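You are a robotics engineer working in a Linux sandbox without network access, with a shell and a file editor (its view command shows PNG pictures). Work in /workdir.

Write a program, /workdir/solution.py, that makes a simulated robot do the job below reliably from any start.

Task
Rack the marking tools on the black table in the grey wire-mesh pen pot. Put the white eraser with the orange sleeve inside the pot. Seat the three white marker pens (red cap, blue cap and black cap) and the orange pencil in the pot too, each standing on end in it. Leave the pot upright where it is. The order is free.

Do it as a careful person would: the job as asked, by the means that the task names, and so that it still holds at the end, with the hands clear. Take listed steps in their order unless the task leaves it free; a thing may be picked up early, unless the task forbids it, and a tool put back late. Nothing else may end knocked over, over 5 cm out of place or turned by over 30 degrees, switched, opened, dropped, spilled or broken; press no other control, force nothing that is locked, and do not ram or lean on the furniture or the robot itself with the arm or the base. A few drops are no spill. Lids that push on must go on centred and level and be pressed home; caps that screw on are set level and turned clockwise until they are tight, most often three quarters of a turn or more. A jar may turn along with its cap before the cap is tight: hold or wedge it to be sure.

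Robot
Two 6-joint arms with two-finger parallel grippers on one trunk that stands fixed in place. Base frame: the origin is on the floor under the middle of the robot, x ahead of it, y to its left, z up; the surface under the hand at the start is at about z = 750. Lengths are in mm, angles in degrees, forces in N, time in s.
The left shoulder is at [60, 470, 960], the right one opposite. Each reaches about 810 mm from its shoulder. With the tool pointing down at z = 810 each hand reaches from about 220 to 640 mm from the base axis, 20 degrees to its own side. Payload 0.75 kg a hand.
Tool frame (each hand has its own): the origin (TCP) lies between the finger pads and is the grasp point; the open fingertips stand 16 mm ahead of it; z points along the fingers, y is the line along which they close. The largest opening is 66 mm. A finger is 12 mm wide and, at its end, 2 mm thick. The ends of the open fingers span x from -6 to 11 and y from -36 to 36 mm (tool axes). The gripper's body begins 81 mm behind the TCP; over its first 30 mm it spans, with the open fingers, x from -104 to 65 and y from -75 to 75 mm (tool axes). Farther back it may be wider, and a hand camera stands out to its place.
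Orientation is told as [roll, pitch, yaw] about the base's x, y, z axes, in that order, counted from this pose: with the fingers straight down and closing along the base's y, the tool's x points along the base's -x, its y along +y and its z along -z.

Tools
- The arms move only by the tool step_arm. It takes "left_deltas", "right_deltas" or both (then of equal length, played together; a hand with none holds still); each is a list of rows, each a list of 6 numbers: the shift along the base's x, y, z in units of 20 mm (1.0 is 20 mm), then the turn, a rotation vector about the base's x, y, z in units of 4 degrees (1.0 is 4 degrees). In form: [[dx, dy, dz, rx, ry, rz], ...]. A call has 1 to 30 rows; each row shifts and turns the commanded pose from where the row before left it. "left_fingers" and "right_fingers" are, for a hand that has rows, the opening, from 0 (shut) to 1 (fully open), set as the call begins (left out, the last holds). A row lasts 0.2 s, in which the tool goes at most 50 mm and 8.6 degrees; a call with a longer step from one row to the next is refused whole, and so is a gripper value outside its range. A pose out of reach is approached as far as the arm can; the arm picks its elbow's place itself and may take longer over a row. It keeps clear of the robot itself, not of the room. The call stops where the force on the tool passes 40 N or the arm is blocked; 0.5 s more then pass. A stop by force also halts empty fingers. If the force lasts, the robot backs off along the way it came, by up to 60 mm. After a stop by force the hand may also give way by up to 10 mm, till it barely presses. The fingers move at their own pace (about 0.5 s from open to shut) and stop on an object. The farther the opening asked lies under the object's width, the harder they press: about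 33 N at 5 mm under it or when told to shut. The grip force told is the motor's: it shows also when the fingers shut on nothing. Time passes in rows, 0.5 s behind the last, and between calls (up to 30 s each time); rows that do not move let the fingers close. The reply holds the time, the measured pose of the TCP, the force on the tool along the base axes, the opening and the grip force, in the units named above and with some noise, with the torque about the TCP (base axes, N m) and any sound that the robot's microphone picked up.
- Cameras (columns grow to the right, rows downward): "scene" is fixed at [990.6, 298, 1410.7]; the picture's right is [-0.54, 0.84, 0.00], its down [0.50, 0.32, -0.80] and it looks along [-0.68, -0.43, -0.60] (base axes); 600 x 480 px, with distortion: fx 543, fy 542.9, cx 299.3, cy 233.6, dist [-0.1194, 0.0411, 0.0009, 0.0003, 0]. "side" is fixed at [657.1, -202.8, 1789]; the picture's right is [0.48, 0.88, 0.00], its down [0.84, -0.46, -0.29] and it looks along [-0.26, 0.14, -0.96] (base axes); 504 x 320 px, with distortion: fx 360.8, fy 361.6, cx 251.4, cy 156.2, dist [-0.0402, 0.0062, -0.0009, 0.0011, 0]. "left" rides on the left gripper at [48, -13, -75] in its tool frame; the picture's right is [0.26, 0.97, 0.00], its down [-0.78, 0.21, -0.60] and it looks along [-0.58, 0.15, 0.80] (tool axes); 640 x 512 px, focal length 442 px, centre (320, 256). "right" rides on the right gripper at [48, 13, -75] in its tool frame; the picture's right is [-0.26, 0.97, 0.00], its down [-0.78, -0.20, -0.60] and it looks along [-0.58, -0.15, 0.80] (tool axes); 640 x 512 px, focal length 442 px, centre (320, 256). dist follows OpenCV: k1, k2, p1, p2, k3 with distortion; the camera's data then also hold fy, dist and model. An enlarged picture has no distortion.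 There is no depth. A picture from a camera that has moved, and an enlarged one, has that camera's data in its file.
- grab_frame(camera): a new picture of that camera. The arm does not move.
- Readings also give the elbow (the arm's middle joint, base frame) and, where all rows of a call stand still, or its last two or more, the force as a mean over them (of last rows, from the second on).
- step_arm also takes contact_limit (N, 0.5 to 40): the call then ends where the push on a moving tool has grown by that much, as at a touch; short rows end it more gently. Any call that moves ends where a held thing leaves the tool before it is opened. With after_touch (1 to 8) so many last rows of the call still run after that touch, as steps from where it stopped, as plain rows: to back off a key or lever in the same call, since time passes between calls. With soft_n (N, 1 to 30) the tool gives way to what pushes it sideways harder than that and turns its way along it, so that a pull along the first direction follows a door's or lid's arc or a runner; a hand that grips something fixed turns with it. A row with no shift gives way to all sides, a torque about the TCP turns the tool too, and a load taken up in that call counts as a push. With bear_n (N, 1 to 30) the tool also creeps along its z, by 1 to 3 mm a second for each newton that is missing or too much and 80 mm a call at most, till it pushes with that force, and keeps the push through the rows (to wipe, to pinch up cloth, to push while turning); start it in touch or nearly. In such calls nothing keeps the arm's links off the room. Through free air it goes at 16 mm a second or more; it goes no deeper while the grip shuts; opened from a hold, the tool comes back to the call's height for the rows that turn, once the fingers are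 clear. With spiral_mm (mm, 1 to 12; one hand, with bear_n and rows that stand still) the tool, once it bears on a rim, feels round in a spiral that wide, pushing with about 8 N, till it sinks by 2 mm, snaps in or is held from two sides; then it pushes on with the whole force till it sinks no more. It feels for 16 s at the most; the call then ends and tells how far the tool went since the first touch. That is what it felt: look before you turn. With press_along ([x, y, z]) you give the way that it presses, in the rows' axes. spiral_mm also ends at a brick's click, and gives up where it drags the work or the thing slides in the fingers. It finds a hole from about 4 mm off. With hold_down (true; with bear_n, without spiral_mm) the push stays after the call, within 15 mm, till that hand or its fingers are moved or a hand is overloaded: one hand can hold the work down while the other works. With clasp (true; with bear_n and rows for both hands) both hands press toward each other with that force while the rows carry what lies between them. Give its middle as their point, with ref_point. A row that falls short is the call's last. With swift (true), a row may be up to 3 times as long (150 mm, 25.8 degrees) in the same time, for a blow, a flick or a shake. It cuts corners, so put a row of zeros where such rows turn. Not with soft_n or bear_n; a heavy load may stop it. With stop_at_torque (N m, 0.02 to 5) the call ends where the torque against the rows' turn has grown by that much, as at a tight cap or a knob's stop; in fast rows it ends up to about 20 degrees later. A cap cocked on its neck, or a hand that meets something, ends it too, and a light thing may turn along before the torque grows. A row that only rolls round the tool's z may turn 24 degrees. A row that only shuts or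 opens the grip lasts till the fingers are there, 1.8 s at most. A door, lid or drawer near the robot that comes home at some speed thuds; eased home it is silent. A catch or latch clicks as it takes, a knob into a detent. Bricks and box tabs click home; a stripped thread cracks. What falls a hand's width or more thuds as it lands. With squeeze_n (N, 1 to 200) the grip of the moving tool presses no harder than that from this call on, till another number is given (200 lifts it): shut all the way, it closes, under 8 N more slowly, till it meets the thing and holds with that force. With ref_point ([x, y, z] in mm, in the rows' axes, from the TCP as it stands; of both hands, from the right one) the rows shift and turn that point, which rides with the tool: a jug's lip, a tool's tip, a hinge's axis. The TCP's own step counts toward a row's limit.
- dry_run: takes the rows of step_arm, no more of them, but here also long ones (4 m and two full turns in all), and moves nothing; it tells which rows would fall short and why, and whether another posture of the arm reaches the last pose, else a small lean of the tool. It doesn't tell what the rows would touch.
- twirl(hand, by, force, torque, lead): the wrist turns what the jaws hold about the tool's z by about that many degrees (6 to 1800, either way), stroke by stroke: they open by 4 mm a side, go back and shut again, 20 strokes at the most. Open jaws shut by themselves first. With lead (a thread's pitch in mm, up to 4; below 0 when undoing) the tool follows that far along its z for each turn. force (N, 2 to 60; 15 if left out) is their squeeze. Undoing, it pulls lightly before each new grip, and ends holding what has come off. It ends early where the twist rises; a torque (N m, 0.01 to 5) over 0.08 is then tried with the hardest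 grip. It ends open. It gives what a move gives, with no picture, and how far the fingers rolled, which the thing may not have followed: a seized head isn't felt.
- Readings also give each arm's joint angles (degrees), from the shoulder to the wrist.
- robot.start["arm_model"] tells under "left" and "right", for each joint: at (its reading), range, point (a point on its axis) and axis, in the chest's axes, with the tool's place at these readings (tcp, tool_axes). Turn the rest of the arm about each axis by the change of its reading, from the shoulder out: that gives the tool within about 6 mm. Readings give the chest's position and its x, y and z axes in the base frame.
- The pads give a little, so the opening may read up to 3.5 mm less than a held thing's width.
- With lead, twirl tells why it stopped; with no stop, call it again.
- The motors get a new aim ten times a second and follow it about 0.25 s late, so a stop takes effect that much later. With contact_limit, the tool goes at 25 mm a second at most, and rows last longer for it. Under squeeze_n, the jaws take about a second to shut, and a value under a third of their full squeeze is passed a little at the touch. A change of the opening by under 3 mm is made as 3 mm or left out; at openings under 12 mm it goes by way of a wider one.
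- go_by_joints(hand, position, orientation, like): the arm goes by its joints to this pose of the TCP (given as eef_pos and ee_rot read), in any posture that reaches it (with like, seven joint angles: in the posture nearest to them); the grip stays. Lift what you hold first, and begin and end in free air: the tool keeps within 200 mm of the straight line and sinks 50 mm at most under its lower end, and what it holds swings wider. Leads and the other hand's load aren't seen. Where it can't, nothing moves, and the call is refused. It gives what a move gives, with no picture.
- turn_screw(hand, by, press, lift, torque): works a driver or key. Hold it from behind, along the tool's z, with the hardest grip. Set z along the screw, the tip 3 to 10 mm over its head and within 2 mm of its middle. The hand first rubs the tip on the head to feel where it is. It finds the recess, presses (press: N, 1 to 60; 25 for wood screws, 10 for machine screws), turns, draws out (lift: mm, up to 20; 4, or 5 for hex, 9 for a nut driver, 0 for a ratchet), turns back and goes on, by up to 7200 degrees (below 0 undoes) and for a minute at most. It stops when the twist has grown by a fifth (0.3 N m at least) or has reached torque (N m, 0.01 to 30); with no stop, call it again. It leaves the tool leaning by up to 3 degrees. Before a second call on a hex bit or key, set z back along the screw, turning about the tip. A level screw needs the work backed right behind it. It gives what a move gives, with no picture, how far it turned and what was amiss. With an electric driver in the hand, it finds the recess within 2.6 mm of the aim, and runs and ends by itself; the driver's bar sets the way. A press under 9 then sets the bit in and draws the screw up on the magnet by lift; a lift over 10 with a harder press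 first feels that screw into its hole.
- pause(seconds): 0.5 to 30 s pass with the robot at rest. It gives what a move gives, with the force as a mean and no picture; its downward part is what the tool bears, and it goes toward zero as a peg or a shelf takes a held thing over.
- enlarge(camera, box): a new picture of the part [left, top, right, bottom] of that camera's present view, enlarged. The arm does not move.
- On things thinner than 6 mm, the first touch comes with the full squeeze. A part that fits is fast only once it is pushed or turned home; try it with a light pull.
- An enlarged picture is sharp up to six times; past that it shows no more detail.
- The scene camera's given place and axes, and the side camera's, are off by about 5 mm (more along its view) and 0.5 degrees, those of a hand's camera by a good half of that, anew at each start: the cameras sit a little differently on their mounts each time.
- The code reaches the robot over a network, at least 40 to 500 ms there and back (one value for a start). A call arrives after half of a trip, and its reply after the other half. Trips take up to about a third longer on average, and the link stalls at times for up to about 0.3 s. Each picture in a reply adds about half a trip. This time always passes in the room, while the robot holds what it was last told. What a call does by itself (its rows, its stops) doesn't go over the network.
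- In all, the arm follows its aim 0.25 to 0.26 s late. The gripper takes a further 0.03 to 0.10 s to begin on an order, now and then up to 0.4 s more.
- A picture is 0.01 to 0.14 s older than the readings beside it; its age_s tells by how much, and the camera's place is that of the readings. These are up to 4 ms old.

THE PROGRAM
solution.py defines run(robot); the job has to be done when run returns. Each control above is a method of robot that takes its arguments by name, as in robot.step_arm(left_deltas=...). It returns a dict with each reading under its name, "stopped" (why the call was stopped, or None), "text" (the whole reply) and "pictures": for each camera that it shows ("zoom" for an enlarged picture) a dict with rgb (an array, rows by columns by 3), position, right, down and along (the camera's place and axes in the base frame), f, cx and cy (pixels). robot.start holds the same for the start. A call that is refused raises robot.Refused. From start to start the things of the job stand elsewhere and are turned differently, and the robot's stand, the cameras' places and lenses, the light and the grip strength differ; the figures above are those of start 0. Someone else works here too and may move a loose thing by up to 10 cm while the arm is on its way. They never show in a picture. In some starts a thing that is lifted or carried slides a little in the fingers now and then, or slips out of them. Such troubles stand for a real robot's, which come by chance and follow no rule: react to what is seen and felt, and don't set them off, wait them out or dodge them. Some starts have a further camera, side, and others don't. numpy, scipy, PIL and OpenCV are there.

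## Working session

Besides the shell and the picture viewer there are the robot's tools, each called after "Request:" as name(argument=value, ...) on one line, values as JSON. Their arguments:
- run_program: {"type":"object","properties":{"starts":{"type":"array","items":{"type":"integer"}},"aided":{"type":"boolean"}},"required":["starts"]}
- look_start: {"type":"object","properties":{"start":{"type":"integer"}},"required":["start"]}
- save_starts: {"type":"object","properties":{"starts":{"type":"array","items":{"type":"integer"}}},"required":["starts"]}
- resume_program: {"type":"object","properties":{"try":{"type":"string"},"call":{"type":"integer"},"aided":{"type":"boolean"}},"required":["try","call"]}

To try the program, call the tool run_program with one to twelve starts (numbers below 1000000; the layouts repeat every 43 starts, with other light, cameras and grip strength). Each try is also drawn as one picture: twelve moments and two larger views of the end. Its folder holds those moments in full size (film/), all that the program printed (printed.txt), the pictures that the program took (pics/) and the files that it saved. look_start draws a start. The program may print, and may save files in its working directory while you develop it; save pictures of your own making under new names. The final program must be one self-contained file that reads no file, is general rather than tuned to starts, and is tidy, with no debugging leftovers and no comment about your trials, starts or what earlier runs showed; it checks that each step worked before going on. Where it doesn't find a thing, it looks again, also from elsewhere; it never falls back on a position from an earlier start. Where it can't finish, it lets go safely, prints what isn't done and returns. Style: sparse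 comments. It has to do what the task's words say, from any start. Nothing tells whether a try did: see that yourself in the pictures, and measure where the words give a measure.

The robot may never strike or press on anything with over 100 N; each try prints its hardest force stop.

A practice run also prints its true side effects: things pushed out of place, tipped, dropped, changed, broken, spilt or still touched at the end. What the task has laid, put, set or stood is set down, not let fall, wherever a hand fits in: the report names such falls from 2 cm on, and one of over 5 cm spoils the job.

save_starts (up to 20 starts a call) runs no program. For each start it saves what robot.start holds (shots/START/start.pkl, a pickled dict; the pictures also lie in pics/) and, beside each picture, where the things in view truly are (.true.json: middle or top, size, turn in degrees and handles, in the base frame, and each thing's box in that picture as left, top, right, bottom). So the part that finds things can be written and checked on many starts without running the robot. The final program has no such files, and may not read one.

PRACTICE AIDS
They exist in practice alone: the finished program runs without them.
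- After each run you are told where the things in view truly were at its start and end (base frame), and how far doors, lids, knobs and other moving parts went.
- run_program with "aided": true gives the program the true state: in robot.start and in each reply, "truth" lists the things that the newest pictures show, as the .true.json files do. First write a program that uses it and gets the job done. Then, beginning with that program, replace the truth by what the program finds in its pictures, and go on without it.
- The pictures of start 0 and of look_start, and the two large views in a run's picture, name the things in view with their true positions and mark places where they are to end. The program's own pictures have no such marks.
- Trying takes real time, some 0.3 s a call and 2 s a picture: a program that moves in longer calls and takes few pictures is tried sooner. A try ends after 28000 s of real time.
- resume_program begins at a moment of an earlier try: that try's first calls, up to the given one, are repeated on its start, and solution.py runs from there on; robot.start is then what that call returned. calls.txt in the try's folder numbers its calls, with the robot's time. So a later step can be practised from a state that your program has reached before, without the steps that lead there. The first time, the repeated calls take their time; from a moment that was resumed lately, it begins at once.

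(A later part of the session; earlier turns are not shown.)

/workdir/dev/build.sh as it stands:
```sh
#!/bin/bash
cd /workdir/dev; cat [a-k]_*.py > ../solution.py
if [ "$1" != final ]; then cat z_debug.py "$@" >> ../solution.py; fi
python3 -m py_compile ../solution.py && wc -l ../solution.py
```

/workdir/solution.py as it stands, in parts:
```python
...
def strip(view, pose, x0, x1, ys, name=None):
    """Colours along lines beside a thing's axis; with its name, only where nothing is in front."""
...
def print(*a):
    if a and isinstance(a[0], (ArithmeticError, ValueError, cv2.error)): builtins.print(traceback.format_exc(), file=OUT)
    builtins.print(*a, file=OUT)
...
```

```bash
cd /workdir/dev && cat j_job.py; cat z_debug.py; cat x3.py
```

```text
# ---------------------------------------------------------------- the job

ORDER = ["eraser", "red marker", "blue marker", "black marker", "pencil"]
ATTEMPTS = 14
FALLBACKS = {"pot": ("pot", "stand", "lay"), "stand": ("stand", "lay"), "lay": ("lay", "stand")}


def nearer_hand(point):
    return min(HANDS, key=lambda hand: norm(SHOULDER[hand] - point))


class Job:
    def __init__(self, robot):
        self.robot, self.belief = robot, Belief()
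        self.arms = Arms(robot, self.belief)
        self.eyes = Eyes(robot, self.belief, self.arms)
        self.racked, self.unconfirmed, self.last_held = self.eyes.racked, set(), {}
        self.parked = {hand: self.eyes.parking(hand) for hand in HANDS}
        self.calibrated, self.waiting, self.exit, self.goal = set(), set(), {}, {}
        self.failed, self.bumps = ({name: [] for name in TOOLS} for _ in range(2))
        self.relays, self.attempts, self.put_off = (dict.fromkeys(TOOLS, 0) for _ in range(3))

    def held(self, hand):
        return next((name for name, holder in self.belief.holder.items() if holder == hand), None)

    def slipped(self, hand, name):
        return self.arms.opening[hand] < 0.45 * grip_width(name, self.belief.own_pose(name))

    def planner(self, name):
        return Planner(self.eyes, name, self.bumps[name])

    def travel(self, hand, goal, opening=None):
        if goal is None:
            raise Setback(f"the {hand} arm can't get there")
        arms, name = self.arms, self.held(hand)
        carried = placed(SHAPES[name].balls, self.belief.own_pose(name)) if name else None
        for slowness in (1, 1.5, 2.5, 4):
            lift = route(self.belief, hand, goal, Room(self.belief, [name]), carried)
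            stopped = arms.swing(hand, goal, lift, slowness, opening)
            if not stopped or "force" not in stopped:
                break
        if stopped:
            raise Setback(f"the {hand} arm stopped: {stopped}")
        if hand in arms.adrift or np.abs(goal - self.belief.q[hand]).max() > rad(1.8):
            self.attempt(arms.jump, hand, solve(hand, arms.command[hand]))

    def park(self, *hands):
        for hand in hands:
            if np.abs(self.belief.q[hand] - self.parked[hand]).max() > rad(6):
                self.travel(hand, self.parked[hand])

    def look_at(self, hand, target, azimuth, tilt, distance, **wishes):
        q = viewpoint(self.belief, hand, target, azimuth, rad(tilt), distance, **wishes)
        self.travel(hand, q, FULL_OPENING)

    def use(self, hand):
        """Clears the other arm away; the first time, looks from several sides to learn how this one truly stands."""
        belief = self.belief
        self.park(*(other for other in HANDS if other != hand))
        if hand in self.calibrated or "pot" not in belief.base:
            return
        handy = SHOULDER[hand] + vec(330, -200 * SIDE[hand], 0)
        places = [belief.pose(name).p for name in belief.base if name not in self.racked]
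        target = np.mean(sorted(places, key=lambda place: norm(place - handy))[:2] + [belief.pose("pot").p], 0)
        outward = heading(target - SHOULDER[hand])
        for turn, tilt, distance, rolled in ((0, 10, 380, False), (60, 20, 300, False), (-60, 20, 300, False),
                                             (-50, 40, 330, True), (50, 40, 330, True)):
            q = viewpoint(belief, hand, target, outward + rad(turn), rad(tilt), distance, rolled)
            if q is not None:
                self.travel(hand, q, FULL_OPENING)
                self.eyes.observe(self.eyes.view(hand))
        self.calibrated.add(hand)

    def missing(self):
        return [name for name in SHAPES if name not in self.belief.base]

    def survey(self):
        self.park(*HANDS)
        views = [self.eyes.view(camera) for camera in self.eyes.fixed]
        for view in views if self.belief.base else ():
            self.eyes.observe(view)
        self.eyes.discover(views, self.missing())
        self.eyes.map_table(views[0])
        return views

    def sweep(self, name):
        """Searches the table closer up: with the fixed cameras, then with those of the empty hands."""
        belief, eyes = self.belief, self.eyes
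        spots = [vec(x, y, TABLE) for y in (0, 230, -230, 440, -440) for x in (330, 520, 700)]
        for camera in sorted(eyes.fixed, reverse=True):
            for spot in spots:
                view = name not in belief.base and eyes.view(camera, spot, 190)
                if view:
                    eyes.discover([view], self.missing(), spot, 130, 2)
        for spot in sorted(spots, key=lambda spot: spot[1] < 0):
            hand = "left" if spot[1] >= 0 else "right"
            if name not in belief.base and not self.held(hand):
                self.use(hand)
                self.look_at(hand, spot, heading(spot - SHOULDER[hand]), 10, 380)
                eyes.discover([eyes.view(hand)], self.missing(), spot, 220, 4)

    def find(self, name):
        """Looks for a thing on the table and, if it left the fingers near the pot, in there or upright beside it."""
        belief = self.belief
        self.survey()
        last = self.last_held.get(name)
        if name not in belief.base and last and norm((last.p - belief.pose("pot").p)[:2]) < 200:
            hand = nearer_hand(belief.pose("pot").p)
            self.use(hand)
            self.rack(hand, name, last)
            if name not in belief.base and name != "eraser":
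                spot = vec(*ends(name, last)[0][:2], TABLE + 60)
                self.look_at(hand, spot, heading(spot - SHOULDER[hand]), 25, 320)
                self.eyes.discover_upright(self.eyes.views(spot, 160, hand), name, spot)
        if name not in belief.base:
            self.sweep(name)
        if name not in belief.base and last and inside(name, last, belief.pose("pot").p, 6):
            belief.put(name, last, LOOSE)
            self.racked.append(name)
            self.unconfirmed.add(name)
        if name not in belief.base:
            self.eyes.ruled_out[name].clear()
            self.waiting.add(name)
            for other in TOOLS if name == "pot" else [name]:
                self.attempts[other] += ATTEMPTS // 4
            raise Setback(f"the {name} can't be found")

    def look_over(self, hand, name, azimuth):
        """Makes sure from above where a thing lies."""
        belief, eyes = self.belief, self.eyes
        self.use(hand)
        for turn, distance in ((0, 240), (60, 320)):
            pose = belief.pose(name)
            self.look_at(hand, pose.p, azimuth + rad(turn), 10, distance, watched=pose(SHAPES[name].balls[::2, :3]))
            if name in eyes.observe(eyes.view(hand), hunt=name):
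                eyes.sightings[name].append(belief.pose(name).p)
                return
        eyes.lose(name)
        raise Setback(f"the {name} isn't where it was")

    def approach(self, name):
        """Chooses a hand and a grasp that still fit after a near look."""
        for _ in range(4):
            planned = self.belief.pose(name)
            hand, grasp = self.planner(name).grasp(self.failed[name], self.relays[name])
            hand = hand or nearer_hand(planned.p)
            self.look_over(hand, name, heading(-grasp.tool(planned).R[:, 0] if grasp else planned.p - SHOULDER[hand]))
            if not differs(self.belief.pose(name), planned, 7, 6):
                if grasp:
                    return hand, grasp
                self.waiting.add(name)
                self.put_off[name] += 1
                if self.put_off[name] % 3 == 0:
                    self.eyes.lose(name, for_good=True)
                raise Setback(f"there is no way to take the {name} now")
        raise Setback(f"the {name} keeps moving")

    def pick(self, hand, grasp):
        belief, arms, name = self.belief, self.arms, grasp.name
        planned = belief.pose(name)

        def tool(height):
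            return grasp.tool(belief.pose(name)).moved(height * UP)

        self.travel(hand, belief.joints(hand, tool(60)), grasp.opening)
        self.exit[hand] = tool(60)
        self.failed[name].append(tool(0))
        for height, within in ((60, 6), (18, 2.5)):
            arms.go(hand, tool(height), within)
            seen = self.eyes.confirm(hand, name)
            if not seen or differs(belief.pose(name), planned, 10, 10):
                if not seen:
                    self.eyes.lose(name)
                raise Setback(f"the {name} isn't where it was")
        arms.go(hand, tool(10), 2.0, pace=5)
        if on_end(planned):
            arms.go(hand, tool(0), 2.5, pace=3)
        else:
            arms.touch_down(hand, tool(0))
        if belief.tool(hand).p[2] > tool(5).p[2]:
            raise Setback(f"the fingers don't get down beside the {name}")
        if not -5 < arms.grip(hand, 0) - grasp.width < 5:
            arms.grip(hand, max(grasp.opening, arms.opening[hand] + 8))
            if sum(norm(other.p - planned.p) < 90 for other in self.failed[name]) >= 3:
                self.failed[name].clear()
                self.eyes.lose(name, for_good=True)
            raise Setback(f"the fingers missed the {name}")
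        belief.put(name, squared(grasp.grip), HELD, hand)
        self.goal[name] = grasp.goal
        self.failed[name].pop()
        arms.go(hand, belief.tool(hand).moved(20 * UP), 20, pace=5)
        self.leave(hand)

    def leave(self, hand):
        """Goes back up the way the hand came down."""
        if hand in self.exit:
            self.arms.go(hand, self.exit[hand], 15, pace=8)
            del self.exit[hand]

    def inspect(self, hand, name):
        """Looks at the held thing and its surroundings from all cameras; returns what they confirm."""
        belief = self.belief
        if self.slipped(hand, name):
            raise Setback(f"the {name} has slipped out")
        about, pot = belief.pose(name).p, belief.pose("pot").p
        over_pot = norm((about - pot)[:2]) < 100
        if over_pot:
            belief.loosen("pot", on_table("pot", 0.7, 0))
        views = self.eyes.views((about + pot + 50 * UP) / 2 if over_pot else about, 140, hand)
        seen = self.eyes.check_grip(views, name)
        for other in self.racked if over_pot else ():
            self.eyes.check_racked(views, other)
        return seen

    def choose_placing(self, hand, name):
        planner, options = self.planner(name), []
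        for goal in FALLBACKS[self.goal[name]]:
            if goal != "stand" or name == "eraser":
                options.append(planner.placing(hand, self.belief.own_pose(name), goal))
                if options[-1].cost < 9 + self.attempts[name]:
                    break
        best = min(options, key=lambda placing: placing.cost)
        if best.pose is None:
            raise Setback(f"there is no place for the {name}")
        return best

    def deliver(self, hand, name):
        """Takes a held thing to the pot, or to a place on the table from which it is better taken."""
        belief = self.belief
        self.inspect(hand, name)
        vouched = False
        for _ in range(4):
            placing, grip, pot = self.choose_placing(hand, name), belief.own_pose(name), belief.pose("pot").p
            top = 60 if placing.goal != "pot" else 120 if name == "eraser" else 150
            contents = {other: belief.pose(other) for other in self.racked}
            self.travel(hand, belief.joints(hand, placing.tool(grip, top)))
            if "pot" not in self.inspect(hand, name) and placing.goal == "pot" and not vouched:
                self.hunt_pot()
                vouched = True
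                continue
            shift = (belief.pose("pot").p - pot) * (1, 1, 0)
            stirred = any(differs(belief.pose(other), pose.moved(shift), 5, 8) for other, pose in contents.items())
            if norm(shift) < 6 and not stirred and not differs(belief.own_pose(name), grip, 6, 7):
                placing.pose = placing.pose.moved(shift * (placing.goal == "pot"))
                return self.lower(hand, name, placing, top)
        raise Setback(f"the {name} or the pot doesn't keep still")

    def hunt_pot(self):
        """Looks for the pot with the arms out of the way."""
        self.park(*HANDS)
        views = [self.eyes.view(camera) for camera in self.eyes.fixed]
        if not self.eyes.see_pot(views):
            self.eyes.discover(views, ["pot"])
            raise Setback("the pot isn't where it was")

    def watch(self, hand, name, placing):
        """Checks on the way down that the thing and the pot have kept their places."""
        belief = self.belief
        grip, pot = belief.own_pose(name), belief.pose("pot").p
        belief.loosen(name, HELD / 9)
        if name not in self.eyes.observe(self.eyes.view(hand)):
            self.inspect(hand, name)
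        shift = (belief.pose("pot").p - pot) * (1, 1, 0)
        if norm(shift) > 6 or differs(belief.own_pose(name), grip, 8, 8):
            raise Setback(f"the {name} or the pot has shifted")
        placing.pose = placing.pose.moved(shift)

    def lower(self, hand, name, placing, top):
        belief, arms = self.belief, self.arms

        def tool(height):
            return placing.tool(belief.own_pose(name), height)

        self.exit[hand] = tool(top)
        for height in [h for h in (top - 8, 110, 82, 45, 12) if h < top - 5]:
            foot = foot_of(name, belief.own_pose(name))[0]
            if arms.go(hand, tool(height), 2.0, (foot, PINCH), 8) > 6:
                self.bumps[name].append((*(belief.tool(hand)(foot) - 5 * UP), 5))
                raise Setback(f"something is in the way of the {name}")
            if height in (110, 45) and placing.goal == "pot":
                self.watch(hand, name, placing)
        arms.go(hand, tool(-1.5), 20, pace=3)
        pose = self.last_held[name] = belief.pose(name)
        arms.grip(hand, max(grip_width(name, belief.own_pose(name)) + (5 if name == "eraser" else 8), 15))
        if placing.goal == "pot":
            belief.put(name, pose, LOOSE)
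            belief.loosen("pot", on_table("pot", 1.5, 0))
        else:
            self.eyes.lay(name, pose, 4)
            self.relays[name] += placing.goal == "lay"
        arms.go(hand, belief.tool(hand).moved(placing.way * 25), 20, pace=4)
        self.leave(hand)
        if placing.goal == "pot":
            self.rack(hand, name, pose)

    def rack(self, hand, name, pose):
        """Looks into the pot, notes how everything in it stands, and counts this thing as racked if it is there."""
        belief, eyes, seen = self.belief, self.eyes, set()
        belief.put(name, pose, LOOSE)
        self.racked.append(name)
        try:
            for turn in (0, 70, -70):
                middle = belief.pose("pot").p + 70 * UP
                self.look_at(hand, middle, heading(middle - SHOULDER[hand]) + rad(turn), 15, 260)
                views = eyes.views(middle, 100, hand)
                for other in self.racked if eyes.see_pot(views) else ():
                    afresh = other == name or other in self.unconfirmed
                    if other not in seen and eyes.check_racked(views, other, afresh) > SEEN_IN_POT:
                        seen.add(other)
                self.unconfirmed -= seen
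                if name in seen:
                    break
        finally:
            if name not in seen:
                belief.drop(self.racked.pop())

    def recover(self):
        """Brings the hands back into free air and notes what has been lost."""
        self.belief.loosen("pot", on_table("pot", 2.5, 0))
        for hand in HANDS:
            self.arms.rest(hand)
            name = self.held(hand)
            if name and self.slipped(hand, name):
                self.last_held[name] = self.belief.pose(name)
                self.belief.drop(name)
            self.leave(hand)

    def start_afresh(self):
        """Forgets how the arms truly stand and where exactly the things lie."""
        belief = self.belief
        self.park(*HANDS)
        belief.forget_arms()
        self.calibrated.clear()
        for name in TOOLS:
            if name in belief.base and name not in self.racked:
                self.eyes.lay(name, belief.pose(name))
        self.eyes.see_pot(self.survey())

    def let_go(self, hand, name):
        """Lays down a thing that can't be racked."""
        self.goal[name] = "lay"
        for _ in range(2):
            if self.held(hand) and not self.attempt(self.deliver, hand, name):
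                self.attempt(self.recover)
        if self.held(hand):
            tool = self.exit[hand] = self.belief.tool(hand)
            balls = np.vstack([placed(finger_points(20), tool), *self.eyes.shapes([name])])
            self.attempt(self.arms.go, hand, tool.moved(UP * (TABLE - (balls[:, 2] - balls[:, 3]).min())), 20)
            self.arms.grip(hand, self.arms.opening[hand] + 10)
            self.belief.drop(name)
            self.leave(hand)

    def advance(self, name):
        """One pick and one placing that bring a thing nearer to the pot."""
        for needed in ("pot", name):
            if needed not in self.belief.base:
                self.find(needed)
        if name not in self.racked:
            if not self.belief.holder[name]:
                self.pick(*self.approach(name))
            self.deliver(self.belief.holder[name], name)
            self.waiting.clear()

    def begin(self):
        for hand in HANDS:
            self.attempt(self.arms.jump, hand, self.parked[hand])
        for view in self.survey():
            self.eyes.observe(view, [name for name in TOOLS if name in self.belief.base])
            self.eyes.remember(view)

    def take_stock(self):
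        """With the hands clear, makes sure that nothing counted as racked lies on the table."""
        belief, eyes = self.belief, self.eyes
        self.park(*HANDS)
        for name in eyes.strays(eyes.view("scene")):
            if eyes.check_racked(eyes.views(belief.pose("pot").p + 70 * UP, 100), name) < 0.45:
                self.racked.remove(name)
                belief.drop(name)

    def attempt(self, step, *arguments):
        try:
            step(*arguments)
        except (Setback, self.robot.Refused, ArithmeticError, ValueError, cv2.error) as trouble:
            print(trouble)
            return False
        return True

    def next_thing(self):
        left = [name for name in ORDER if name not in self.racked and self.attempts[name] < ATTEMPTS]
        return min(left, key=lambda name: (not self.belief.holder.get(name), name in self.waiting), default=None)

    def run(self):
        self.attempt(self.begin)
        setbacks = 0
        while self.next_thing():
            name = self.next_thing()
            self.attempts[name] += 1
            setbacks = 0 if self.attempt(self.advance, name) else setbacks + 1
            if setbacks:
                self.attempt(self.recover)
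            if setbacks and setbacks % 3 == 0 and "pot" in self.belief.base and not any(self.belief.holder.values()):
                self.attempt(self.start_afresh)
            if self.belief.holder.get(name) and self.attempts[name] >= ATTEMPTS:
                self.attempt(self.let_go, self.belief.holder[name], name)
            if not self.next_thing():
                self.attempt(self.take_stock)
        for name in ORDER:
            if name not in self.racked:
                print(f"Not done: the {name} isn't in the pot.")
            elif name in self.unconfirmed:
                print(f"The {name} was let go in the pot, but couldn't be seen there.")


def run(robot):
    Job(robot).run()


import sys, pickle, copy, time, traceback
np.set_printoptions(precision=1, suppress=True, linewidth=220, legacy='1.25')
import builtins, io
OUT = io.StringIO()
def print(*a):
    if a and isinstance(a[0], (ArithmeticError, ValueError, cv2.error)): builtins.print(traceback.format_exc(), file=OUT)
    builtins.print(*a, file=OUT)
KIND = {'pot': 'pen pot', 'eraser': 'eraser', 'pencil': 'orange pencil'}
class Spy:
    def __init__(s, robot):
        s.robot, s.start, s.Refused = robot, robot.start, robot.Refused
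        s.n, s.t, s.truth, s.pic, s.log, s.npic = 0, 0, robot.start.get('truth', []), None, [], 0
    def __getattr__(s, name):
        def call(**k):
            o = getattr(s.robot, name)(**k); s.n += 1; s.t = o.get('t', s.t); s.truth = o.get('truth', s.truth)
            if o.get('pictures'):
                (c, p), = list(o['pictures'].items())[:1]; s.npic += 1; s.pic = (s.n, c, {a: b for a, b in p.items() if a != 'rgb'})
            if o.get('stopped'): print(f'[{s.n}] STOP', o['stopped'])
            extra = [l for l in o['text'].split('\n') if any(w in l.lower() for w in ('sound', 'thud', 'click', 'heard', 'slid', 'left the', 'reach'))]
            if extra: print(f'[{s.n}] TEXT', extra)
            if 'left_eef_pos' in o: s.last = o
            return o
        return call
def true_of(spy, name, pose):
    c = [t for t in spy.truth if t['name'] == KIND.get(name, 'marker pen')]
    mid = pose.p + (49 * UP if name == 'pot' else 0)
    return min(c, key=lambda t: norm(t['centre'] - mid)) if c else None
def tell(spy, belief, name, P=None):
    P = P or belief.pose(name); t = true_of(spy, name, P)
    if t is None: return f'{name[:3]}@{P.p.round()}' + (f' lean {math.degrees(math.acos(min(1, abs(P.R[2, 0])))):.0f}' if abs(P.R[2, 0]) > .1 else '')
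    e = P.p + (49 * UP if name == 'pot' else 0) - t['centre']
    s = f'{name[:3]}{e}'
    if name != 'pot' and (t.get('tilt') or abs(P.R[2, 0]) > .1):
        a = P.R[:, 0] * np.sign(P.R[2, 0]); s += f' az{math.degrees(heading(a)):.0f} el{math.degrees(math.asin(min(1, a[2]))):.0f} (T yaw{t.get("yaw"):.0f} tilt{t.get("tilt")} z{t.get("foot_top_z")[0]:.0f})'
    return s
def plain(o):
    if isinstance(o, Pose): return ('pose', o.p.copy(), o.R.copy())
    if isinstance(o, dict): return {k: plain(v) for k, v in o.items()}
    return copy.deepcopy(o)
def run(robot):
    spy = Spy(robot); G = globals()
    if 'prepare' in G: prepare(spy)
    job = Job(spy); B = job.belief
    def hook(obj, name, after=None, before=None):
        f = obj[name] if isinstance(obj, dict) else getattr(obj, name)
        def g(*a, **k):
            if before: before(*a, **k)
            r = f(*a, **k)
            if after: after(r, *a, **k)
            return r
        if isinstance(obj, dict): obj[name] = g
        else: setattr(obj, name, g)
    def snap(r, camera, *a, **k):
        if r is not None:
            r.call = spy.pic[0]
            spy.log.append(dict(pic=spy.pic, npic=spy.npic, camera=camera, belief=plain({k: getattr(B, k) for k in ('x', 'P', 'base', 'holder', 'q', 'mount')}),
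                                opening=dict(job.arms.opening), truth=spy.truth, racked=list(job.racked), facing=dict(job.eyes.facing)))
    hook(job.eyes, 'view', snap)
    def seen(r, view, *a, **k):
        if a and a[0] and (a[0] == ["eraser"] or "eraser" not in a[0]) and sys._getframe(2).f_code.co_name == "observe": return
        print(f'[{view.call}] t={spy.t:.0f} {view.camera}:', '; '.join(tell(spy, B, n) + f' m{Trace(view, n, B.pose(n)).match():.2f}' for n in sorted(r)))
    hook(job.eyes, 'observe', seen)
    hook(job.eyes, 'discover', lambda r, views, names, *a: print(f'[{views[0].call}] discover', '; '.join(tell(spy, B, n) if n in B.base else n + ' NOT FOUND' for n in names)))
    def pursued(r, views, name, guesses, *a, **k):
        print(f'[{views[0].call}] pursue n={len(guesses)} score {r[0]:.2f}', tell(spy, B, name, r[1]), 'moved', (r[1].p - guesses[0].p), f'{math.degrees(norm(turn_between(r[1].R[:, 0], guesses[0].R[:, 0]))):.0f}deg',
              ' '.join(f'{v.camera[:2]}:{Trace(v, name, r[1]).match():.2f}/{Trace(v, name, r[1]).in_sight():.1f}' for v in views))
    hook(G, 'pursue', pursued)
    hook(job.arms, 'go', lambda r, hand, goal, *a, **k: print(f'[{spy.n}] go {goal.p.round()} miss {r:.1f} off {B.tool(hand).p - goal.p} w {job.arms.opening[hand]} F {spy.last.get(hand + "_ft_force")}'))
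    hook(job.arms, 'touch_down', lambda r, hand, goal: print(f'[{spy.n}] touch {B.tool(hand).p[2] - goal.p[2]:.1f} Fz {job.arms.borne[hand]}'))
    hook(job.arms, 'grip', lambda r, hand, w: print(f'[{spy.n}] grip {w:.0f} -> {r} tool {B.tool(hand).p} lowest {placed(finger_points(r), B.tool(hand))[:, 2].min():.1f}'))
    hook(job, 'travel', lambda r, hand, goal, *a, **k: print(f'[{spy.n}] travel {hand} {np.degrees(goal).round()} err {np.degrees(np.abs(B.q[hand] - goal)).max():.1f}'))
    hook(job, 'advance', before=lambda name, *a: print('=====', name))
    hook(job, 'recover', before=lambda: print('!!!!! RECOVER', spy.n))
    def grasped(r, self, *a):
        hand, g = r
        if not g: return print('plan none')
        T = g.tool(B.pose(g.name))
        print(f'plan {hand} cost {g.cost:.1f} {g.goal} slant {math.degrees(slant_of(g.name, g.grip)):.0f} tool {T.p.round()} az {math.degrees(heading(-T.R[:, 0])):.0f} cpu {time.process_time() - t0:.0f}')
    hook(Planner, 'grasp', grasped)
    def lowering(hand, name, P, top):
        f, t = ends(name, P.pose); o = B.pose('pot').p + 4 * UP if P.goal == 'pot' else 0
        print(f'lower {P.goal} cost {P.cost:.1f} foot {f - o} top {t - o} az {math.degrees(heading(P.tool(B.own_pose(name)).R[:, 2])):.0f}')
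    hook(job, 'lower', before=lowering)
    def reviewed(r, hand, *a):
        tp = true_of(spy, 'pot', B.pose('pot'))
        for t in spy.truth if tp else ():
            d = np.array(t['centre'], float) - tp['centre']
            if norm(d[:2]) < 60: print('   TRUE', t['name'], d if t is not tp else t['centre'], 'yaw', t['yaw'], 'tilt', t['tilt'], t['foot_top_z'])
    hook(job, 'rack', reviewed); hook(job.eyes, 'strays', lambda r, v: print('strays', r))
    moves = []
    hook(job.arms, 'send', lambda r, hand, tools, *a, **k: moves.append((spy.n, hand, [solve(hand, t) for t in tools], B.q[hand].copy(), r, job.held(hand), spy.last.get(hand + '_ft_force'))))
    hook(job.arms, 'jump', lambda r, hand, q: (moves.append((spy.n, hand, [q], B.q[hand].copy(), 'jump', None, None)), print(f'[{spy.n}] jump', hand)))
    hook(job.eyes, 'lay', lambda r, name, pose, *a: print('lay', name, pose.p))
    if 'extra' in G: extra(job, spy, hook)
    t0 = time.process_time()
    try: job.run()
    except Exception: print(traceback.format_exc())
    print('cpu', round(time.process_time() - t0), 'calls', spy.n, 'pictures', len(spy.log), 'attempts', job.attempts)
    for h in HANDS: k = B.x[B.slot[h]]; print(h, np.degrees(k[:6]), k[6:9], k[15:18], 'sd', np.sqrt(np.diag(B.P))[B.slot[h]][15:18])
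    for c in job.eyes.fixed: k = B.x[B.slot[c]]; print(c, k[:3], np.degrees(k[3:]))
    open('dbg.txt', 'w').write(OUT.getvalue())
    builtins.print(' | '.join(l[:70] for l in OUT.getvalue().split('\n') if l.startswith(('the ', 'there ', 'something', 'Not ', 'The ', 'Traceback', 'cpu')) or 'TEXT' in l)[-700:])
    pickle.dump(spy.log, open('log.pkl', 'wb')); pickle.dump(moves, open('moves.pkl', 'wb'))
def extra(job, spy, hook):
    del job.eyes.fixed['side']
    job.parked = {hand: job.eyes.parking(hand) for hand in HANDS}
```

```bash
cd /workdir/dev && for r in 028_start986307 028_start525937; do echo "## $r"; grep -n -B12 -A10 "isn't where" ../runs/$r/dbg.txt | cut -c1-190; done; ls ../runs/028_start986307
```

```text
## 028_start986307
326-[273] travel right [ -8. -25. 128.   0.  77.  -0.] err 0.6
327-strays ['black marker']
328-[275] pursue n=1 score 0.41 bla[-1.3  6.4  0.4] az39 el89 (T yaw-26 tilt90 z754) moved [ 0.  -0.1 -0.1] 0deg sc:0.41/1.0
329-===== black marker
330-[276] t=547 scene: pot[-1.9  5.1 -0.6] m0.40
331-lay black marker [ 796.9 -380.1  759. ]
332-[276] discover bla[ 323.2 -305.2  -62. ] az-95 el0 (T yaw-26 tilt90 z754)
333-plan none
334-[277] travel right [ 7. 49. 54. -3. 53.  1.] err 0.5
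335-[278] t=578 right: 
336-[279] travel right [-16.  46.  64.  40.  59. -82.] err 1.0
337-[280] t=582 right: 
338:the black marker isn't where it was
339-!!!!! RECOVER 280
340-===== black marker
341-[283] travel right [ -8. -25. 128.   0.  77.  -0.] err 0.4
342-[284] t=590 scene: pot[-1.4  5.8 -0.6] m0.44
343-[284] discover black marker NOT FOUND
344-[285] travel right [47. 15. 91. -3. 60.  0.] err 0.4
345-[286] t=601 right: pot[-1.5  5.7 -0.5] m0.48
346-[287] t=601 scene: pot[-1.8  5.2 -0.6] m0.28
347-[286] pursue n=1 score 0.28 era[-2.8  4.  -0.1] az-122 el90 (T yaw119 tilt90 z754) moved [ 0.2 -0.1  0.1] 1deg ri:0.31/0.5 sc:0.22/0.2
348-[286] pursue n=752 score 0.28 era[-2.8  4.  -0.1] az-122 el90 (T yaw119 tilt90 z754) moved [ 0.2 -0.1  0.1] 1deg ri:0.31/0.5 sc:0.22/0.2
## 028_start525937
143-   TRUE eraser [  5.   2. -14.] yaw 155.0 tilt 90 [754.0, 816.0]
144-   TRUE pen pot [442.0, 229.0, 799.0] yaw -52.0 tilt 0 [750.0, 848.0]
145-   TRUE marker pen [ 18. -16.  22.] yaw -123.0 tilt 90 [754.0, 889.0]
146-===== blue marker
147-plan left cost 0.1 lay slant -90 tool [326. 346. 766.] az -41 cpu 41
148-[133] travel left [ -3. -19. 144. -16.  51.  68.] err 0.3
149-[134] t=296 left: bla[ 7.8 -2.9  0.2] m0.65; blu[ 8.4 -2.2  0.2] m0.79; pen[ 7.7 -2.4  0.7] m0.69; pot[ 8.1 -3.5 -0.6] m0.52
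150-[135] travel left [-23.   6. 133.  -5.  42.  22.] err 0.3
151-[136] go [326. 346. 826.] miss 0.6 off [-0.6  0.1 -0.3] w 33.5 F [-11.6, 5.7, 1.5]
152-[137] t=299 left: 
153-lay blue marker [323.2 330.1 759. ]
154-[138] t=299 scene: blu[ 8.2 -4.9  1. ] az-39 el0 (T yaw-39 tilt145 z744) m0.89; pen[ 7.6 -2.4  0.7] m0.76; pot[ 8.2 -3.5 -0.6] m0.73
155:the blue marker isn't where it was
156-!!!!! RECOVER 138
157-[140] go [326. 346. 826.] miss 1.2 off [ 0.1  1.2 -0.2] w 33.5 F [-11.0, 3.7, 2.7]
158-===== blue marker
159-plan left cost 0.3 lay slant -90 tool [318. 336. 768.] az 141 cpu 42
160-[143] travel left [ -34.   13.  107.   -1.   71. -154.] err 0.5
161-[144] t=314 left: blu[ 8.  -4.9  1. ] az-39 el0 (T yaw-39 tilt145 z744) m0.85; pen[ 7.5 -2.4  0.7] m0.83
162-[145] travel left [ -20.    6.  132.  -16.   45. -149.] err 0.5
163-[146] go [318. 336. 828.] miss 1.7 off [ 1.5 -0.2  1.2] w 31.5 F [11.0, -4.3, -3.7]
164-[147] t=317 left: blu[ 7.8 -4.9  1. ] az-39 el0 (T yaw-39 tilt145 z744) m0.84
165-[148] go [317. 336. 786.] miss 0.6 off [-0.6 -0.  -0. ] w 31.5 F [4.2, -1.4, 7.0]
calls.txt
dbg.txt
film
film.png
log.pkl
moves.pkl
pics
printed.txt
solution.py
```

```bash
cd /workdir/dev && ./build.sh final && awk 'length>120{print FILENAME": "FNR": "length}' ../solution.py; python3 -m pyflakes ../solution.py 2>&1 | head; python3 -m pycodestyle --max-line-length=120 ../solution.py 2>&1 | head
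python3 - <<'EOF'
import ast,re,collections
src=open('/workdir/solution.py').read()
t=ast.parse(src)
names=collections.Counter(re.findall(r'[A-Za-z_][A-Za-z_0-9]*',src))
defs=set()
for n in ast.walk(t):
    if isinstance(n,(ast.FunctionDef,ast.ClassDef)): defs.add(n.name)
    if isinstance(n,ast.Name) and isinstance(n.ctx,ast.Store): defs.add(n.id)
    if isinstance(n,ast.Attribute) and isinstance(n.ctx,ast.Store): defs.add(n.attr)
    if isinstance(n,ast.arg): defs.add(n.arg)
print('once:',sorted(d for d in defs if names[d]<2))
# attributes stored but never loaded
st={n.attr for n in ast.walk(t) if isinstance(n,ast.Attribute) and isinstance(n.ctx,ast.Store)}
ld={n.attr for n in ast.walk(t) if isinstance(n,ast.Attribute) and isinstance(n.ctx,ast.Load)}
print('attr never read:',st-ld)
for f in ast.walk(t):
    if isinstance(f,ast.FunctionDef):
        s={n.id for n in ast.walk(f) if isinstance(n,ast.Name) and isinstance(n.ctx,ast.Store)}|{a.arg for a in f.args.args}
        l={n.id for n in ast.walk(f) if isinstance(n,ast.Name) and isinstance(n.ctx,ast.Load)}
        u=s-l-{'_','self'}
        if u: print(f.name,u)
print([l for l in src.split('\n') if l.strip().startswith('#')])
EOF
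grep -nE "open\(|truth|pickle|import " ../solution.py
```

```text
2248 ../solution.py
python3.13: No module named pyflakes
python3.13: No module named pycodestyle
once: ['__matmul__']
attr never read: set()
outline {'eye'}
['# ---------------------------------------------------------------- pictures', '# ---------------------------------------------------------------- shapes', '# An outline is a table of rows: point, tangent, outward direction, layer, weight, ridge width.', '    # Boxes: from, to, half width, half height, layer, and the ends that belong to them.', "# Cross sections of a finger: tool z, least and greatest x, inner and outer face from the gap's side.", '# ---------------------------------------------------------------- searching the table', '# ---------------------------------------------------------------- arm geometry', '# ---------------------------------------------------------------- what is known', "# Joint offsets, base shift, give of the joints under load, and the camera's seat on the hand.", '# ---------------------------------------------------------------- moving', '# ---------------------------------------------------------------- looking', '# ---------------------------------------------------------------- planning', '# Tilts, leans and skews of the tool on a lying thing.', '# ---------------------------------------------------------------- the job']
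6:import copy
7:import itertools
8:import math
10:import cv2
11:import numpy as np
12:from scipy.spatial.distance import cdist
13:from scipy.spatial.transform import Rotation
```

```bash
cd /workdir/dev && ./build.sh && python3 -c "
print([(s,s%43) for s in [408427, 92417, 578752, 274000, 560906, 493478, 237557, 201999, 76374, 85881, 887459, 210853, 732099, 588311, 945926, 459899, 625239, 739471, 105694, 881265, 742757, 776630, 345851, 892021, 93028, 100535, 962398, 820533, 823280, 565106, 286132, 658529, 965406, 579870, 128381, 369483, 60133, 869417]])"; mkdir -p old/v23 && cp [a-k]_*.py z_debug.py old/v23/
```

```text
2353 ../solution.py
[(408427, 13), (92417, 10), (578752, 15), (274000, 4), (560906, 14), (493478, 10), (237557, 25), (201999, 28), (76374, 6), (85881, 10), (887459, 25), (210853, 24), (732099, 24), (588311, 28), (945926, 12), (459899, 14), (625239, 19), (739471, 0), (105694, 0), (881265, 23), (742757, 18), (776630, 7), (345851, 2), (892021, 29), (93028, 19), (100535, 1), (962398, 15), (820533, 7), (823280, 2), (565106, 0), (286132, 10), (658529, 27), (965406, 13), (579870, 15), (128381, 26), (369483, 27), (60133, 19), (869417, 0)]
```

Request:
run_program(starts=[408427,92417,578752,274000,560906,493478,237557,201999,76374,85881,887459,210853], aided=false)

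```text
start 408427: the program ran to its end; ended at 658 s after 352 calls; force stops 0; side effects: none; picture: runs/029_start408427/film.png
truly, at the start (base frame, mm): eraser middle [583.0, 157.0, 756.0], turned 41.0 degrees; pen pot middle [456.0, 128.0, 799.0], turned -123.0 degrees; marker pen middle [597.0, 320.0, 759.0], turned 161.0 degrees; marker pen middle [389.0, 291.0, 759.0], turned 161.0 degrees; marker pen middle [303.0, -92.0, 759.0], turned -7.0 degrees; orange pencil middle [307.0, 65.0, 753.0], turned -53.0 degrees; white tailor's chalk middle [300.0, -29.0, 753.0], turned -90.0 degrees
truly, at the end (base frame, mm): eraser middle [462.0, 125.0, 785.0], turned 83.0 degrees; pen pot middle [456.0, 128.0, 799.0], turned -123.0 degrees; marker pen middle [456.0, 107.0, 821.0], turned -116.0 degrees; marker pen middle [478.0, 141.0, 821.0], turned -123.0 degrees; marker pen middle [432.0, 135.0, 821.0], turned 14.0 degrees; orange pencil middle [433.0, 116.0, 817.0], turned -147.0 degrees
the red marker isn't where it was | cpu 148 calls 352 pictures 128 attempts {'eraser': 3, 'pencil': 1, 're

start 92417: the program ran to its end; ended at 641 s after 335 calls; force stops 0; side effects: none; picture: runs/029_start92417/film.png
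truly, at the start (base frame, mm): eraser middle [464.0, -377.0, 756.0], turned -6.0 degrees; pen pot middle [400.0, -192.0, 799.0], turned -90.0 degrees; marker pen middle [483.0, 7.0, 759.0], turned -116.0 degrees; marker pen middle [299.0, 93.0, 759.0], turned 46.0 degrees; marker pen middle [292.0, -402.0, 759.0], turned 83.0 degrees; orange pencil middle [280.0, -162.0, 753.0], turned -69.0 degrees; white tailor's chalk middle [250.0, -392.0, 753.0], turned -90.0 degrees; narrow cloth offcut middle [615.0, -379.0, 751.0], its own corners [[545.0, -325.0, 751.0], [599.0, -428.0, 752.0], [682.0, -399.0, 750.0], [684.0, -345.0, 762.0]], 100% lying open
truly, at the end (base frame, mm): eraser middle [399.0, -187.0, 785.0], turned 134.0 degrees; pen pot middle [400.0, -192.0, 799.0], turned -90.0 degrees; marker pen middle [418.0, -179.0, 821.0], turned -41.0 degrees; marker pen middle [422.0, -202.0, 821.0], turned 69.0 degrees; marker pen middle [389.0, -207.0, 821.0], turned -56.0 degrees; orange pencil middle [376.0, -178.0, 817.0], turned -55.0 degrees; white tailor's chalk middle [250.0, -392.0, 753.0], turned -90.0 degrees; narrow cloth offcut middle [615.0, -379.0, 751.0], its own corners [[545.0, -325.0, 751.0], [599.0, -428.0, 752.0], [682.0, -399.0, 750.0], [684.0, -345.0, 762.0]], 100% lying open
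cpu 111 calls 335 pictures 116 attempts {'eraser': 2, 'pencil': 2, 're

start 578752: the program ran to its end; ended at 993 s after 458 calls; force stops 0; side effects: none; picture: runs/029_start578752/film.png
truly, at the start (base frame, mm): eraser middle [503.0, -232.0, 756.0], turned 2.0 degrees; pen pot middle [493.0, 43.0, 799.0], turned -88.0 degrees; marker pen middle [594.0, 123.0, 759.0], turned 13.0 degrees; marker pen middle [325.0, 87.0, 759.0], turned 5.0 degrees; marker pen middle [462.0, -130.0, 759.0], turned -63.0 degrees; orange pencil middle [235.0, -177.0, 753.0], turned -87.0 degrees; white tailor's chalk middle [300.0, -269.0, 753.0], turned -90.0 degrees
truly, at the end (base frame, mm): eraser middle [507.0, 59.0, 785.0], turned 133.0 degrees; pen pot middle [493.0, 43.0, 799.0], turned -88.0 degrees; marker pen middle [514.0, 33.0, 821.0], turned -147.0 degrees; marker pen middle [491.0, 24.0, 821.0], turned 26.0 degrees; marker pen middle [477.0, 59.0, 821.0], turned 21.0 degrees; orange pencil middle [466.0, 45.0, 817.0], turned -2.0 degrees; white tailor's chalk middle [300.0, -269.0, 753.0], turned -90.0 degrees
[181] TEXT ['stopped in row 13 (left hand): the held thing left the to | the left arm stopped: stopped in row 13 (left hand): the held thing le | [325] TEXT ['stopped in row 7 (right hand): the held thing left the to | the right arm stopped: stopped in row 7 (right hand): the held thing l | cpu 211 calls 458 pictures 154 attempts {'eraser': 3, 'pencil': 2, 're

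start 274000: the program ran to its end; ended at 683 s after 345 calls; force stops 0; side effects: none; picture: runs/029_start274000/film.png
truly, at the start (base frame, mm): eraser middle [384.0, 100.0, 756.0], turned 107.0 degrees; pen pot middle [442.0, 229.0, 799.0], turned -52.0 degrees; marker pen middle [559.0, 375.0, 759.0], turned 29.0 degrees; marker pen middle [312.0, 354.0, 759.0], turned -42.0 degrees; marker pen middle [510.0, -37.0, 759.0], turned -112.0 degrees; orange pencil middle [302.0, 207.0, 753.0], turned 117.0 degrees; white tailor's chalk middle [300.0, 15.0, 753.0], turned -90.0 degrees
truly, at the end (base frame, mm): eraser middle [449.0, 223.0, 785.0], turned 145.0 degrees; pen pot middle [442.0, 229.0, 799.0], turned -52.0 degrees; marker pen middle [465.0, 236.0, 821.0], turned -124.0 degrees; marker pen middle [433.0, 207.0, 821.0], turned -131.0 degrees; marker pen middle [423.0, 238.0, 821.0], turned -111.0 degrees; orange pencil middle [440.0, 255.0, 817.0], turned -97.0 degrees
cpu 139 calls 345 pictures 128 attempts {'eraser': 2, 'pencil': 1, 're

start 560906: the program ran to its end; ended at 724 s after 384 calls; force stops 0; side effects: none; picture: runs/029_start560906/film.png
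truly, at the start (base frame, mm): eraser middle [420.0, -127.0, 756.0], turned -152.0 degrees; pen pot middle [500.0, 35.0, 799.0], turned -54.0 degrees; marker pen middle [601.0, 77.0, 759.0], turned 72.0 degrees; marker pen middle [441.0, 196.0, 759.0], turned -124.0 degrees; marker pen middle [417.0, -251.0, 759.0], turned 135.0 degrees; orange pencil middle [387.0, 31.0, 753.0], turned -130.0 degrees; white tailor's chalk middle [350.0, -146.0, 753.0], turned -90.0 degrees
truly, at the end (base frame, mm): eraser middle [511.0, 53.0, 785.0], turned -33.0 degrees; pen pot middle [498.0, 35.0, 799.0], turned -54.0 degrees; marker pen middle [517.0, 25.0, 821.0], turned -52.0 degrees; marker pen middle [494.0, 13.0, 821.0], turned -8.0 degrees; marker pen middle [479.0, 43.0, 821.0], turned 19.0 degrees; orange pencil middle [475.0, 20.0, 817.0], turned 29.0 degrees; white tailor's chalk middle [350.0, -146.0, 753.0], turned -90.0 degrees
the pencil isn't where it was | cpu 149 calls 384 pictures 128 attempts {'eraser': 3, 'pencil': 3, 're

start 493478: the program ran to its end; ended at 671 s after 354 calls; force stops 0; side effects: none; picture: runs/029_start493478/film.png
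truly, at the start (base frame, mm): eraser middle [464.0, -377.0, 756.0], turned -6.0 degrees; pen pot middle [400.0, -192.0, 799.0], turned -90.0 degrees; marker pen middle [483.0, 7.0, 759.0], turned -116.0 degrees; marker pen middle [299.0, 93.0, 759.0], turned 46.0 degrees; marker pen middle [292.0, -402.0, 759.0], turned 83.0 degrees; orange pencil middle [280.0, -162.0, 753.0], turned -69.0 degrees; white tailor's chalk middle [250.0, -392.0, 753.0], turned -90.0 degrees; narrow cloth offcut middle [615.0, -379.0, 751.0], its own corners [[544.0, -325.0, 751.0], [599.0, -428.0, 752.0], [682.0, -399.0, 750.0], [684.0, -345.0, 762.0]], 100% lying open; curl of ravelled yarn middle [652.0, -353.0, 755.0], its own corners [[653.0, -341.0, 753.0], [639.0, -354.0, 751.0], [648.0, -364.0, 755.0], [670.0, -356.0, 760.0]], 100% lying open; frayed cloth sliver middle [659.0, -332.0, 756.0], its own corners [[646.0, -320.0, 751.0], [666.0, -350.0, 762.0], [668.0, -345.0, 761.0], [655.0, -321.0, 753.0]], 100% lying open; large cloth offcut middle [715.0, -427.0, 754.0], its own corners [[669.0, -346.0, 761.0], [630.0, -451.0, 753.0], [782.0, -537.0, 752.0], [792.0, -390.0, 751.0]], 100% lying open; small card sheet middle [657.0, -205.0, 750.0], its own corners [[525.0, -80.0, 750.0], [584.0, -371.0, 750.0], [790.0, -329.0, 751.0], [730.0, -38.0, 750.0]], 100% lying open
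truly, at the end (base frame, mm): eraser middle [400.0, -183.0, 785.0], turned 128.0 degrees; pen pot middle [400.0, -191.0, 799.0], turned -90.0 degrees; marker pen middle [419.0, -178.0, 821.0], turned -42.0 degrees; marker pen middle [420.0, -200.0, 821.0], turned 78.0 degrees; marker pen middle [385.0, -201.0, 821.0], turned -101.0 degrees; orange pencil middle [391.0, -169.0, 811.0], turned -155.0 degrees; white tailor's chalk middle [250.0, -392.0, 753.0], turned -90.0 degrees; narrow cloth offcut middle [615.0, -379.0, 751.0], its own corners [[544.0, -325.0, 751.0], [599.0, -428.0, 752.0], [682.0, -399.0, 750.0], [684.0, -345.0, 762.0]], 100% lying open
the black marker isn't where it was | cpu 131 calls 354 pictures 123 attempts {'eraser': 2, 'pencil': 2, 're

start 237557: the program ran to its end; ended at 753 s after 400 calls; force stops 2, the hardest at 40 N; side effects: none; picture: runs/029_start237557/film.png
truly, at the start (base frame, mm): eraser middle [482.0, -11.0, 756.0], turned -5.0 degrees; pen pot middle [573.0, 90.0, 799.0], turned -107.0 degrees; marker pen middle [540.0, 286.0, 759.0], turned -56.0 degrees; marker pen middle [276.0, 299.0, 759.0], turned -137.0 degrees; marker pen middle [351.0, -230.0, 759.0], turned 24.0 degrees; orange pencil middle [373.0, 79.0, 753.0], turned -40.0 degrees; white tailor's chalk middle [300.0, -109.0, 753.0], turned -90.0 degrees
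truly, at the end (base frame, mm): eraser middle [594.0, 82.0, 785.0], turned 117.0 degrees; pen pot middle [575.0, 92.0, 799.0], turned -108.0 degrees; marker pen middle [596.0, 106.0, 821.0], turned -79.0 degrees; marker pen middle [573.0, 74.0, 821.0], turned -21.0 degrees; marker pen middle [559.0, 97.0, 821.0], turned -101.0 degrees; orange pencil middle [573.0, 120.0, 818.0], turned 93.0 degrees
the blue marker isn't where it was | the black marker or the pot has shifted | cpu 155 calls 400 pictures 140 attempts {'eraser': 2, 'pencil': 2, 're

start 201999: the program ran to its end; ended at 661 s after 308 calls; force stops 0; side effects: none; picture: runs/029_start201999/film.png
truly, at the start (base frame, mm): eraser middle [504.0, -201.0, 756.0], turned 49.0 degrees; pen pot middle [484.0, 72.0, 799.0], turned -63.0 degrees; marker pen middle [602.0, 208.0, 759.0], turned 113.0 degrees; marker pen middle [406.0, 292.0, 759.0], turned 141.0 degrees; marker pen middle [428.0, -249.0, 759.0], turned -98.0 degrees; orange pencil middle [296.0, -51.0, 753.0], turned 172.0 degrees; white tailor's chalk middle [300.0, -166.0, 753.0], turned -90.0 degrees
truly, at the end (base frame, mm): eraser middle [479.0, 50.0, 785.0], turned 132.0 degrees; pen pot middle [481.0, 73.0, 799.0], turned -62.0 degrees; marker pen middle [499.0, 63.0, 821.0], turned -86.0 degrees; marker pen middle [500.0, 88.0, 821.0], turned -113.0 degrees; marker pen middle [460.0, 69.0, 821.0], turned 77.0 degrees; orange pencil middle [461.0, 86.0, 816.0], turned -11.0 degrees; white tailor's chalk middle [300.0, -166.0, 753.0], turned -90.0 degrees
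cpu 136 calls 308 pictures 112 attempts {'eraser': 3, 'pencil': 1, 're

start 76374: the program ran to its end; ended at 815 s after 388 calls; force stops 0; side effects: none; picture: runs/029_start76374/film.png
truly, at the start (base frame, mm): eraser middle [470.0, 104.0, 756.0], turned 4.0 degrees; pen pot middle [462.0, 193.0, 799.0], turned -156.0 degrees; marker pen middle [611.0, 249.0, 759.0], turned 117.0 degrees; marker pen middle [274.0, 339.0, 759.0], turned 150.0 degrees; marker pen middle [419.0, -138.0, 759.0], turned 47.0 degrees; orange pencil middle [311.0, 251.0, 753.0], turned 163.0 degrees; white tailor's chalk middle [300.0, -29.0, 753.0], turned -90.0 degrees
truly, at the end (base frame, mm): eraser middle [471.0, 207.0, 785.0], turned 67.0 degrees; pen pot middle [462.0, 193.0, 799.0], turned -156.0 degrees; marker pen middle [485.0, 188.0, 821.0], turned -101.0 degrees; marker pen middle [465.0, 171.0, 821.0], turned 18.0 degrees; marker pen middle [446.0, 200.0, 821.0], turned -124.0 degrees; orange pencil middle [441.0, 176.0, 817.0], turned 57.0 degrees
the red marker isn't where it was | cpu 140 calls 388 pictures 135 attempts {'eraser': 2, 'pencil': 2, 're

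start 85881: the program ran to its end; ended at 609 s after 309 calls; force stops 0; side effects: none; picture: runs/029_start85881/film.png
truly, at the start (base frame, mm): eraser middle [464.0, -377.0, 756.0], turned -6.0 degrees; pen pot middle [400.0, -192.0, 799.0], turned -90.0 degrees; marker pen middle [483.0, 7.0, 759.0], turned -116.0 degrees; marker pen middle [299.0, 93.0, 759.0], turned 46.0 degrees; marker pen middle [292.0, -402.0, 759.0], turned 83.0 degrees; orange pencil middle [280.0, -162.0, 753.0], turned -69.0 degrees; white tailor's chalk middle [250.0, -392.0, 753.0], turned -90.0 degrees
truly, at the end (base frame, mm): eraser middle [400.0, -190.0, 785.0], turned -54.0 degrees; pen pot middle [400.0, -192.0, 799.0], turned -90.0 degrees; marker pen middle [419.0, -188.0, 821.0], turned -42.0 degrees; marker pen middle [379.0, -180.0, 822.0], turned -81.0 degrees; marker pen middle [412.0, -215.0, 821.0], turned 64.0 degrees; orange pencil middle [389.0, -169.0, 815.0], turned -9.0 degrees; white tailor's chalk middle [250.0, -392.0, 753.0], turned -90.0 degrees
cpu 126 calls 309 pictures 105 attempts {'eraser': 2, 'pencil': 2, 're

start 887459: the program ran to its end; ended at 2286 s after 987 calls; force stops 0; side effects: pen pot tipped; marker black on the floor; pen pot was pushed out of place; pencil was dropped, not set down; marker black was dropped, not set down; marker blue was dropped, not set down; picture: runs/029_start887459/film.png
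truly, at the start (base frame, mm): eraser middle [482.0, -11.0, 756.0], turned -5.0 degrees; pen pot middle [573.0, 90.0, 799.0], turned -107.0 degrees; marker pen middle [540.0, 286.0, 759.0], turned -56.0 degrees; marker pen middle [276.0, 299.0, 759.0], turned -137.0 degrees; marker pen middle [351.0, -230.0, 759.0], turned 24.0 degrees; orange pencil middle [373.0, 79.0, 753.0], turned -40.0 degrees; white tailor's chalk middle [300.0, -109.0, 753.0], turned -90.0 degrees
truly, at the end (base frame, mm): eraser middle [595.0, 91.0, 766.0], turned -43.0 degrees; pen pot middle [590.0, 107.0, 789.0], turned -134.0 degrees; marker pen middle [578.0, 127.0, 763.0], turned -44.0 degrees; marker pen middle [393.0, 270.0, 759.0], turned 14.0 degrees; orange pencil middle [514.0, 239.0, 753.0], turned 30.0 degrees
| the pot isn't where it was | the pot isn't where it was | the pot isn't where it was | the pot isn't where it was | the pot isn't where it was | the pot isn't where it was | the pot isn't where it was | the pot isn't where it was | the pot isn't where it was | the pot isn't where it was | the pot isn't where it was | [919] TEXT ['heard: thud', 'stopped in row 21 (left hand): the held th | the left arm stopped: stopped in row 21 (left hand): the held thing le | the pot isn't where it was | Not done: the blue marker isn't in the pot. | Not done: the black marker isn't in the pot. | Not done: the pencil isn't in the pot. | cpu 549 calls 987 pictures 418 attempts {'eraser': 2, 'pencil': 14, 'r

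start 210853: the program ran to its end; ended at 1011 s after 433 calls; force stops 0; side effects: none; picture: runs/029_start210853/film.png
truly, at the start (base frame, mm): eraser middle [505.0, -91.0, 756.0], turned -133.0 degrees; pen pot middle [529.0, 111.0, 799.0], turned 92.0 degrees; marker pen middle [587.0, 240.0, 759.0], turned -20.0 degrees; marker pen middle [352.0, 368.0, 759.0], turned 111.0 degrees; marker pen middle [452.0, -188.0, 759.0], turned -149.0 degrees; orange pencil middle [374.0, 82.0, 753.0], turned -150.0 degrees; white tailor's chalk middle [335.0, -100.0, 753.0], turned -90.0 degrees
truly, at the end (base frame, mm): eraser middle [546.0, 104.0, 785.0], turned 53.0 degrees; pen pot middle [529.0, 112.0, 799.0], turned 91.0 degrees; marker pen middle [530.0, 87.0, 821.0], turned -98.0 degrees; marker pen middle [546.0, 126.0, 821.0], turned -86.0 degrees; marker pen middle [513.0, 108.0, 821.0], turned 70.0 degrees; orange pencil middle [526.0, 138.0, 817.0], turned 90.0 degrees
[268] TEXT ['stopped in row 7 (left hand): the held thing left the too | the left arm stopped: stopped in row 7 (left hand): the held thing lef | the black marker isn't where it was | the fingers missed the black marker | cpu 141 calls 433 pictures 140 attempts {'eraser': 3, 'pencil': 1, 're
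```

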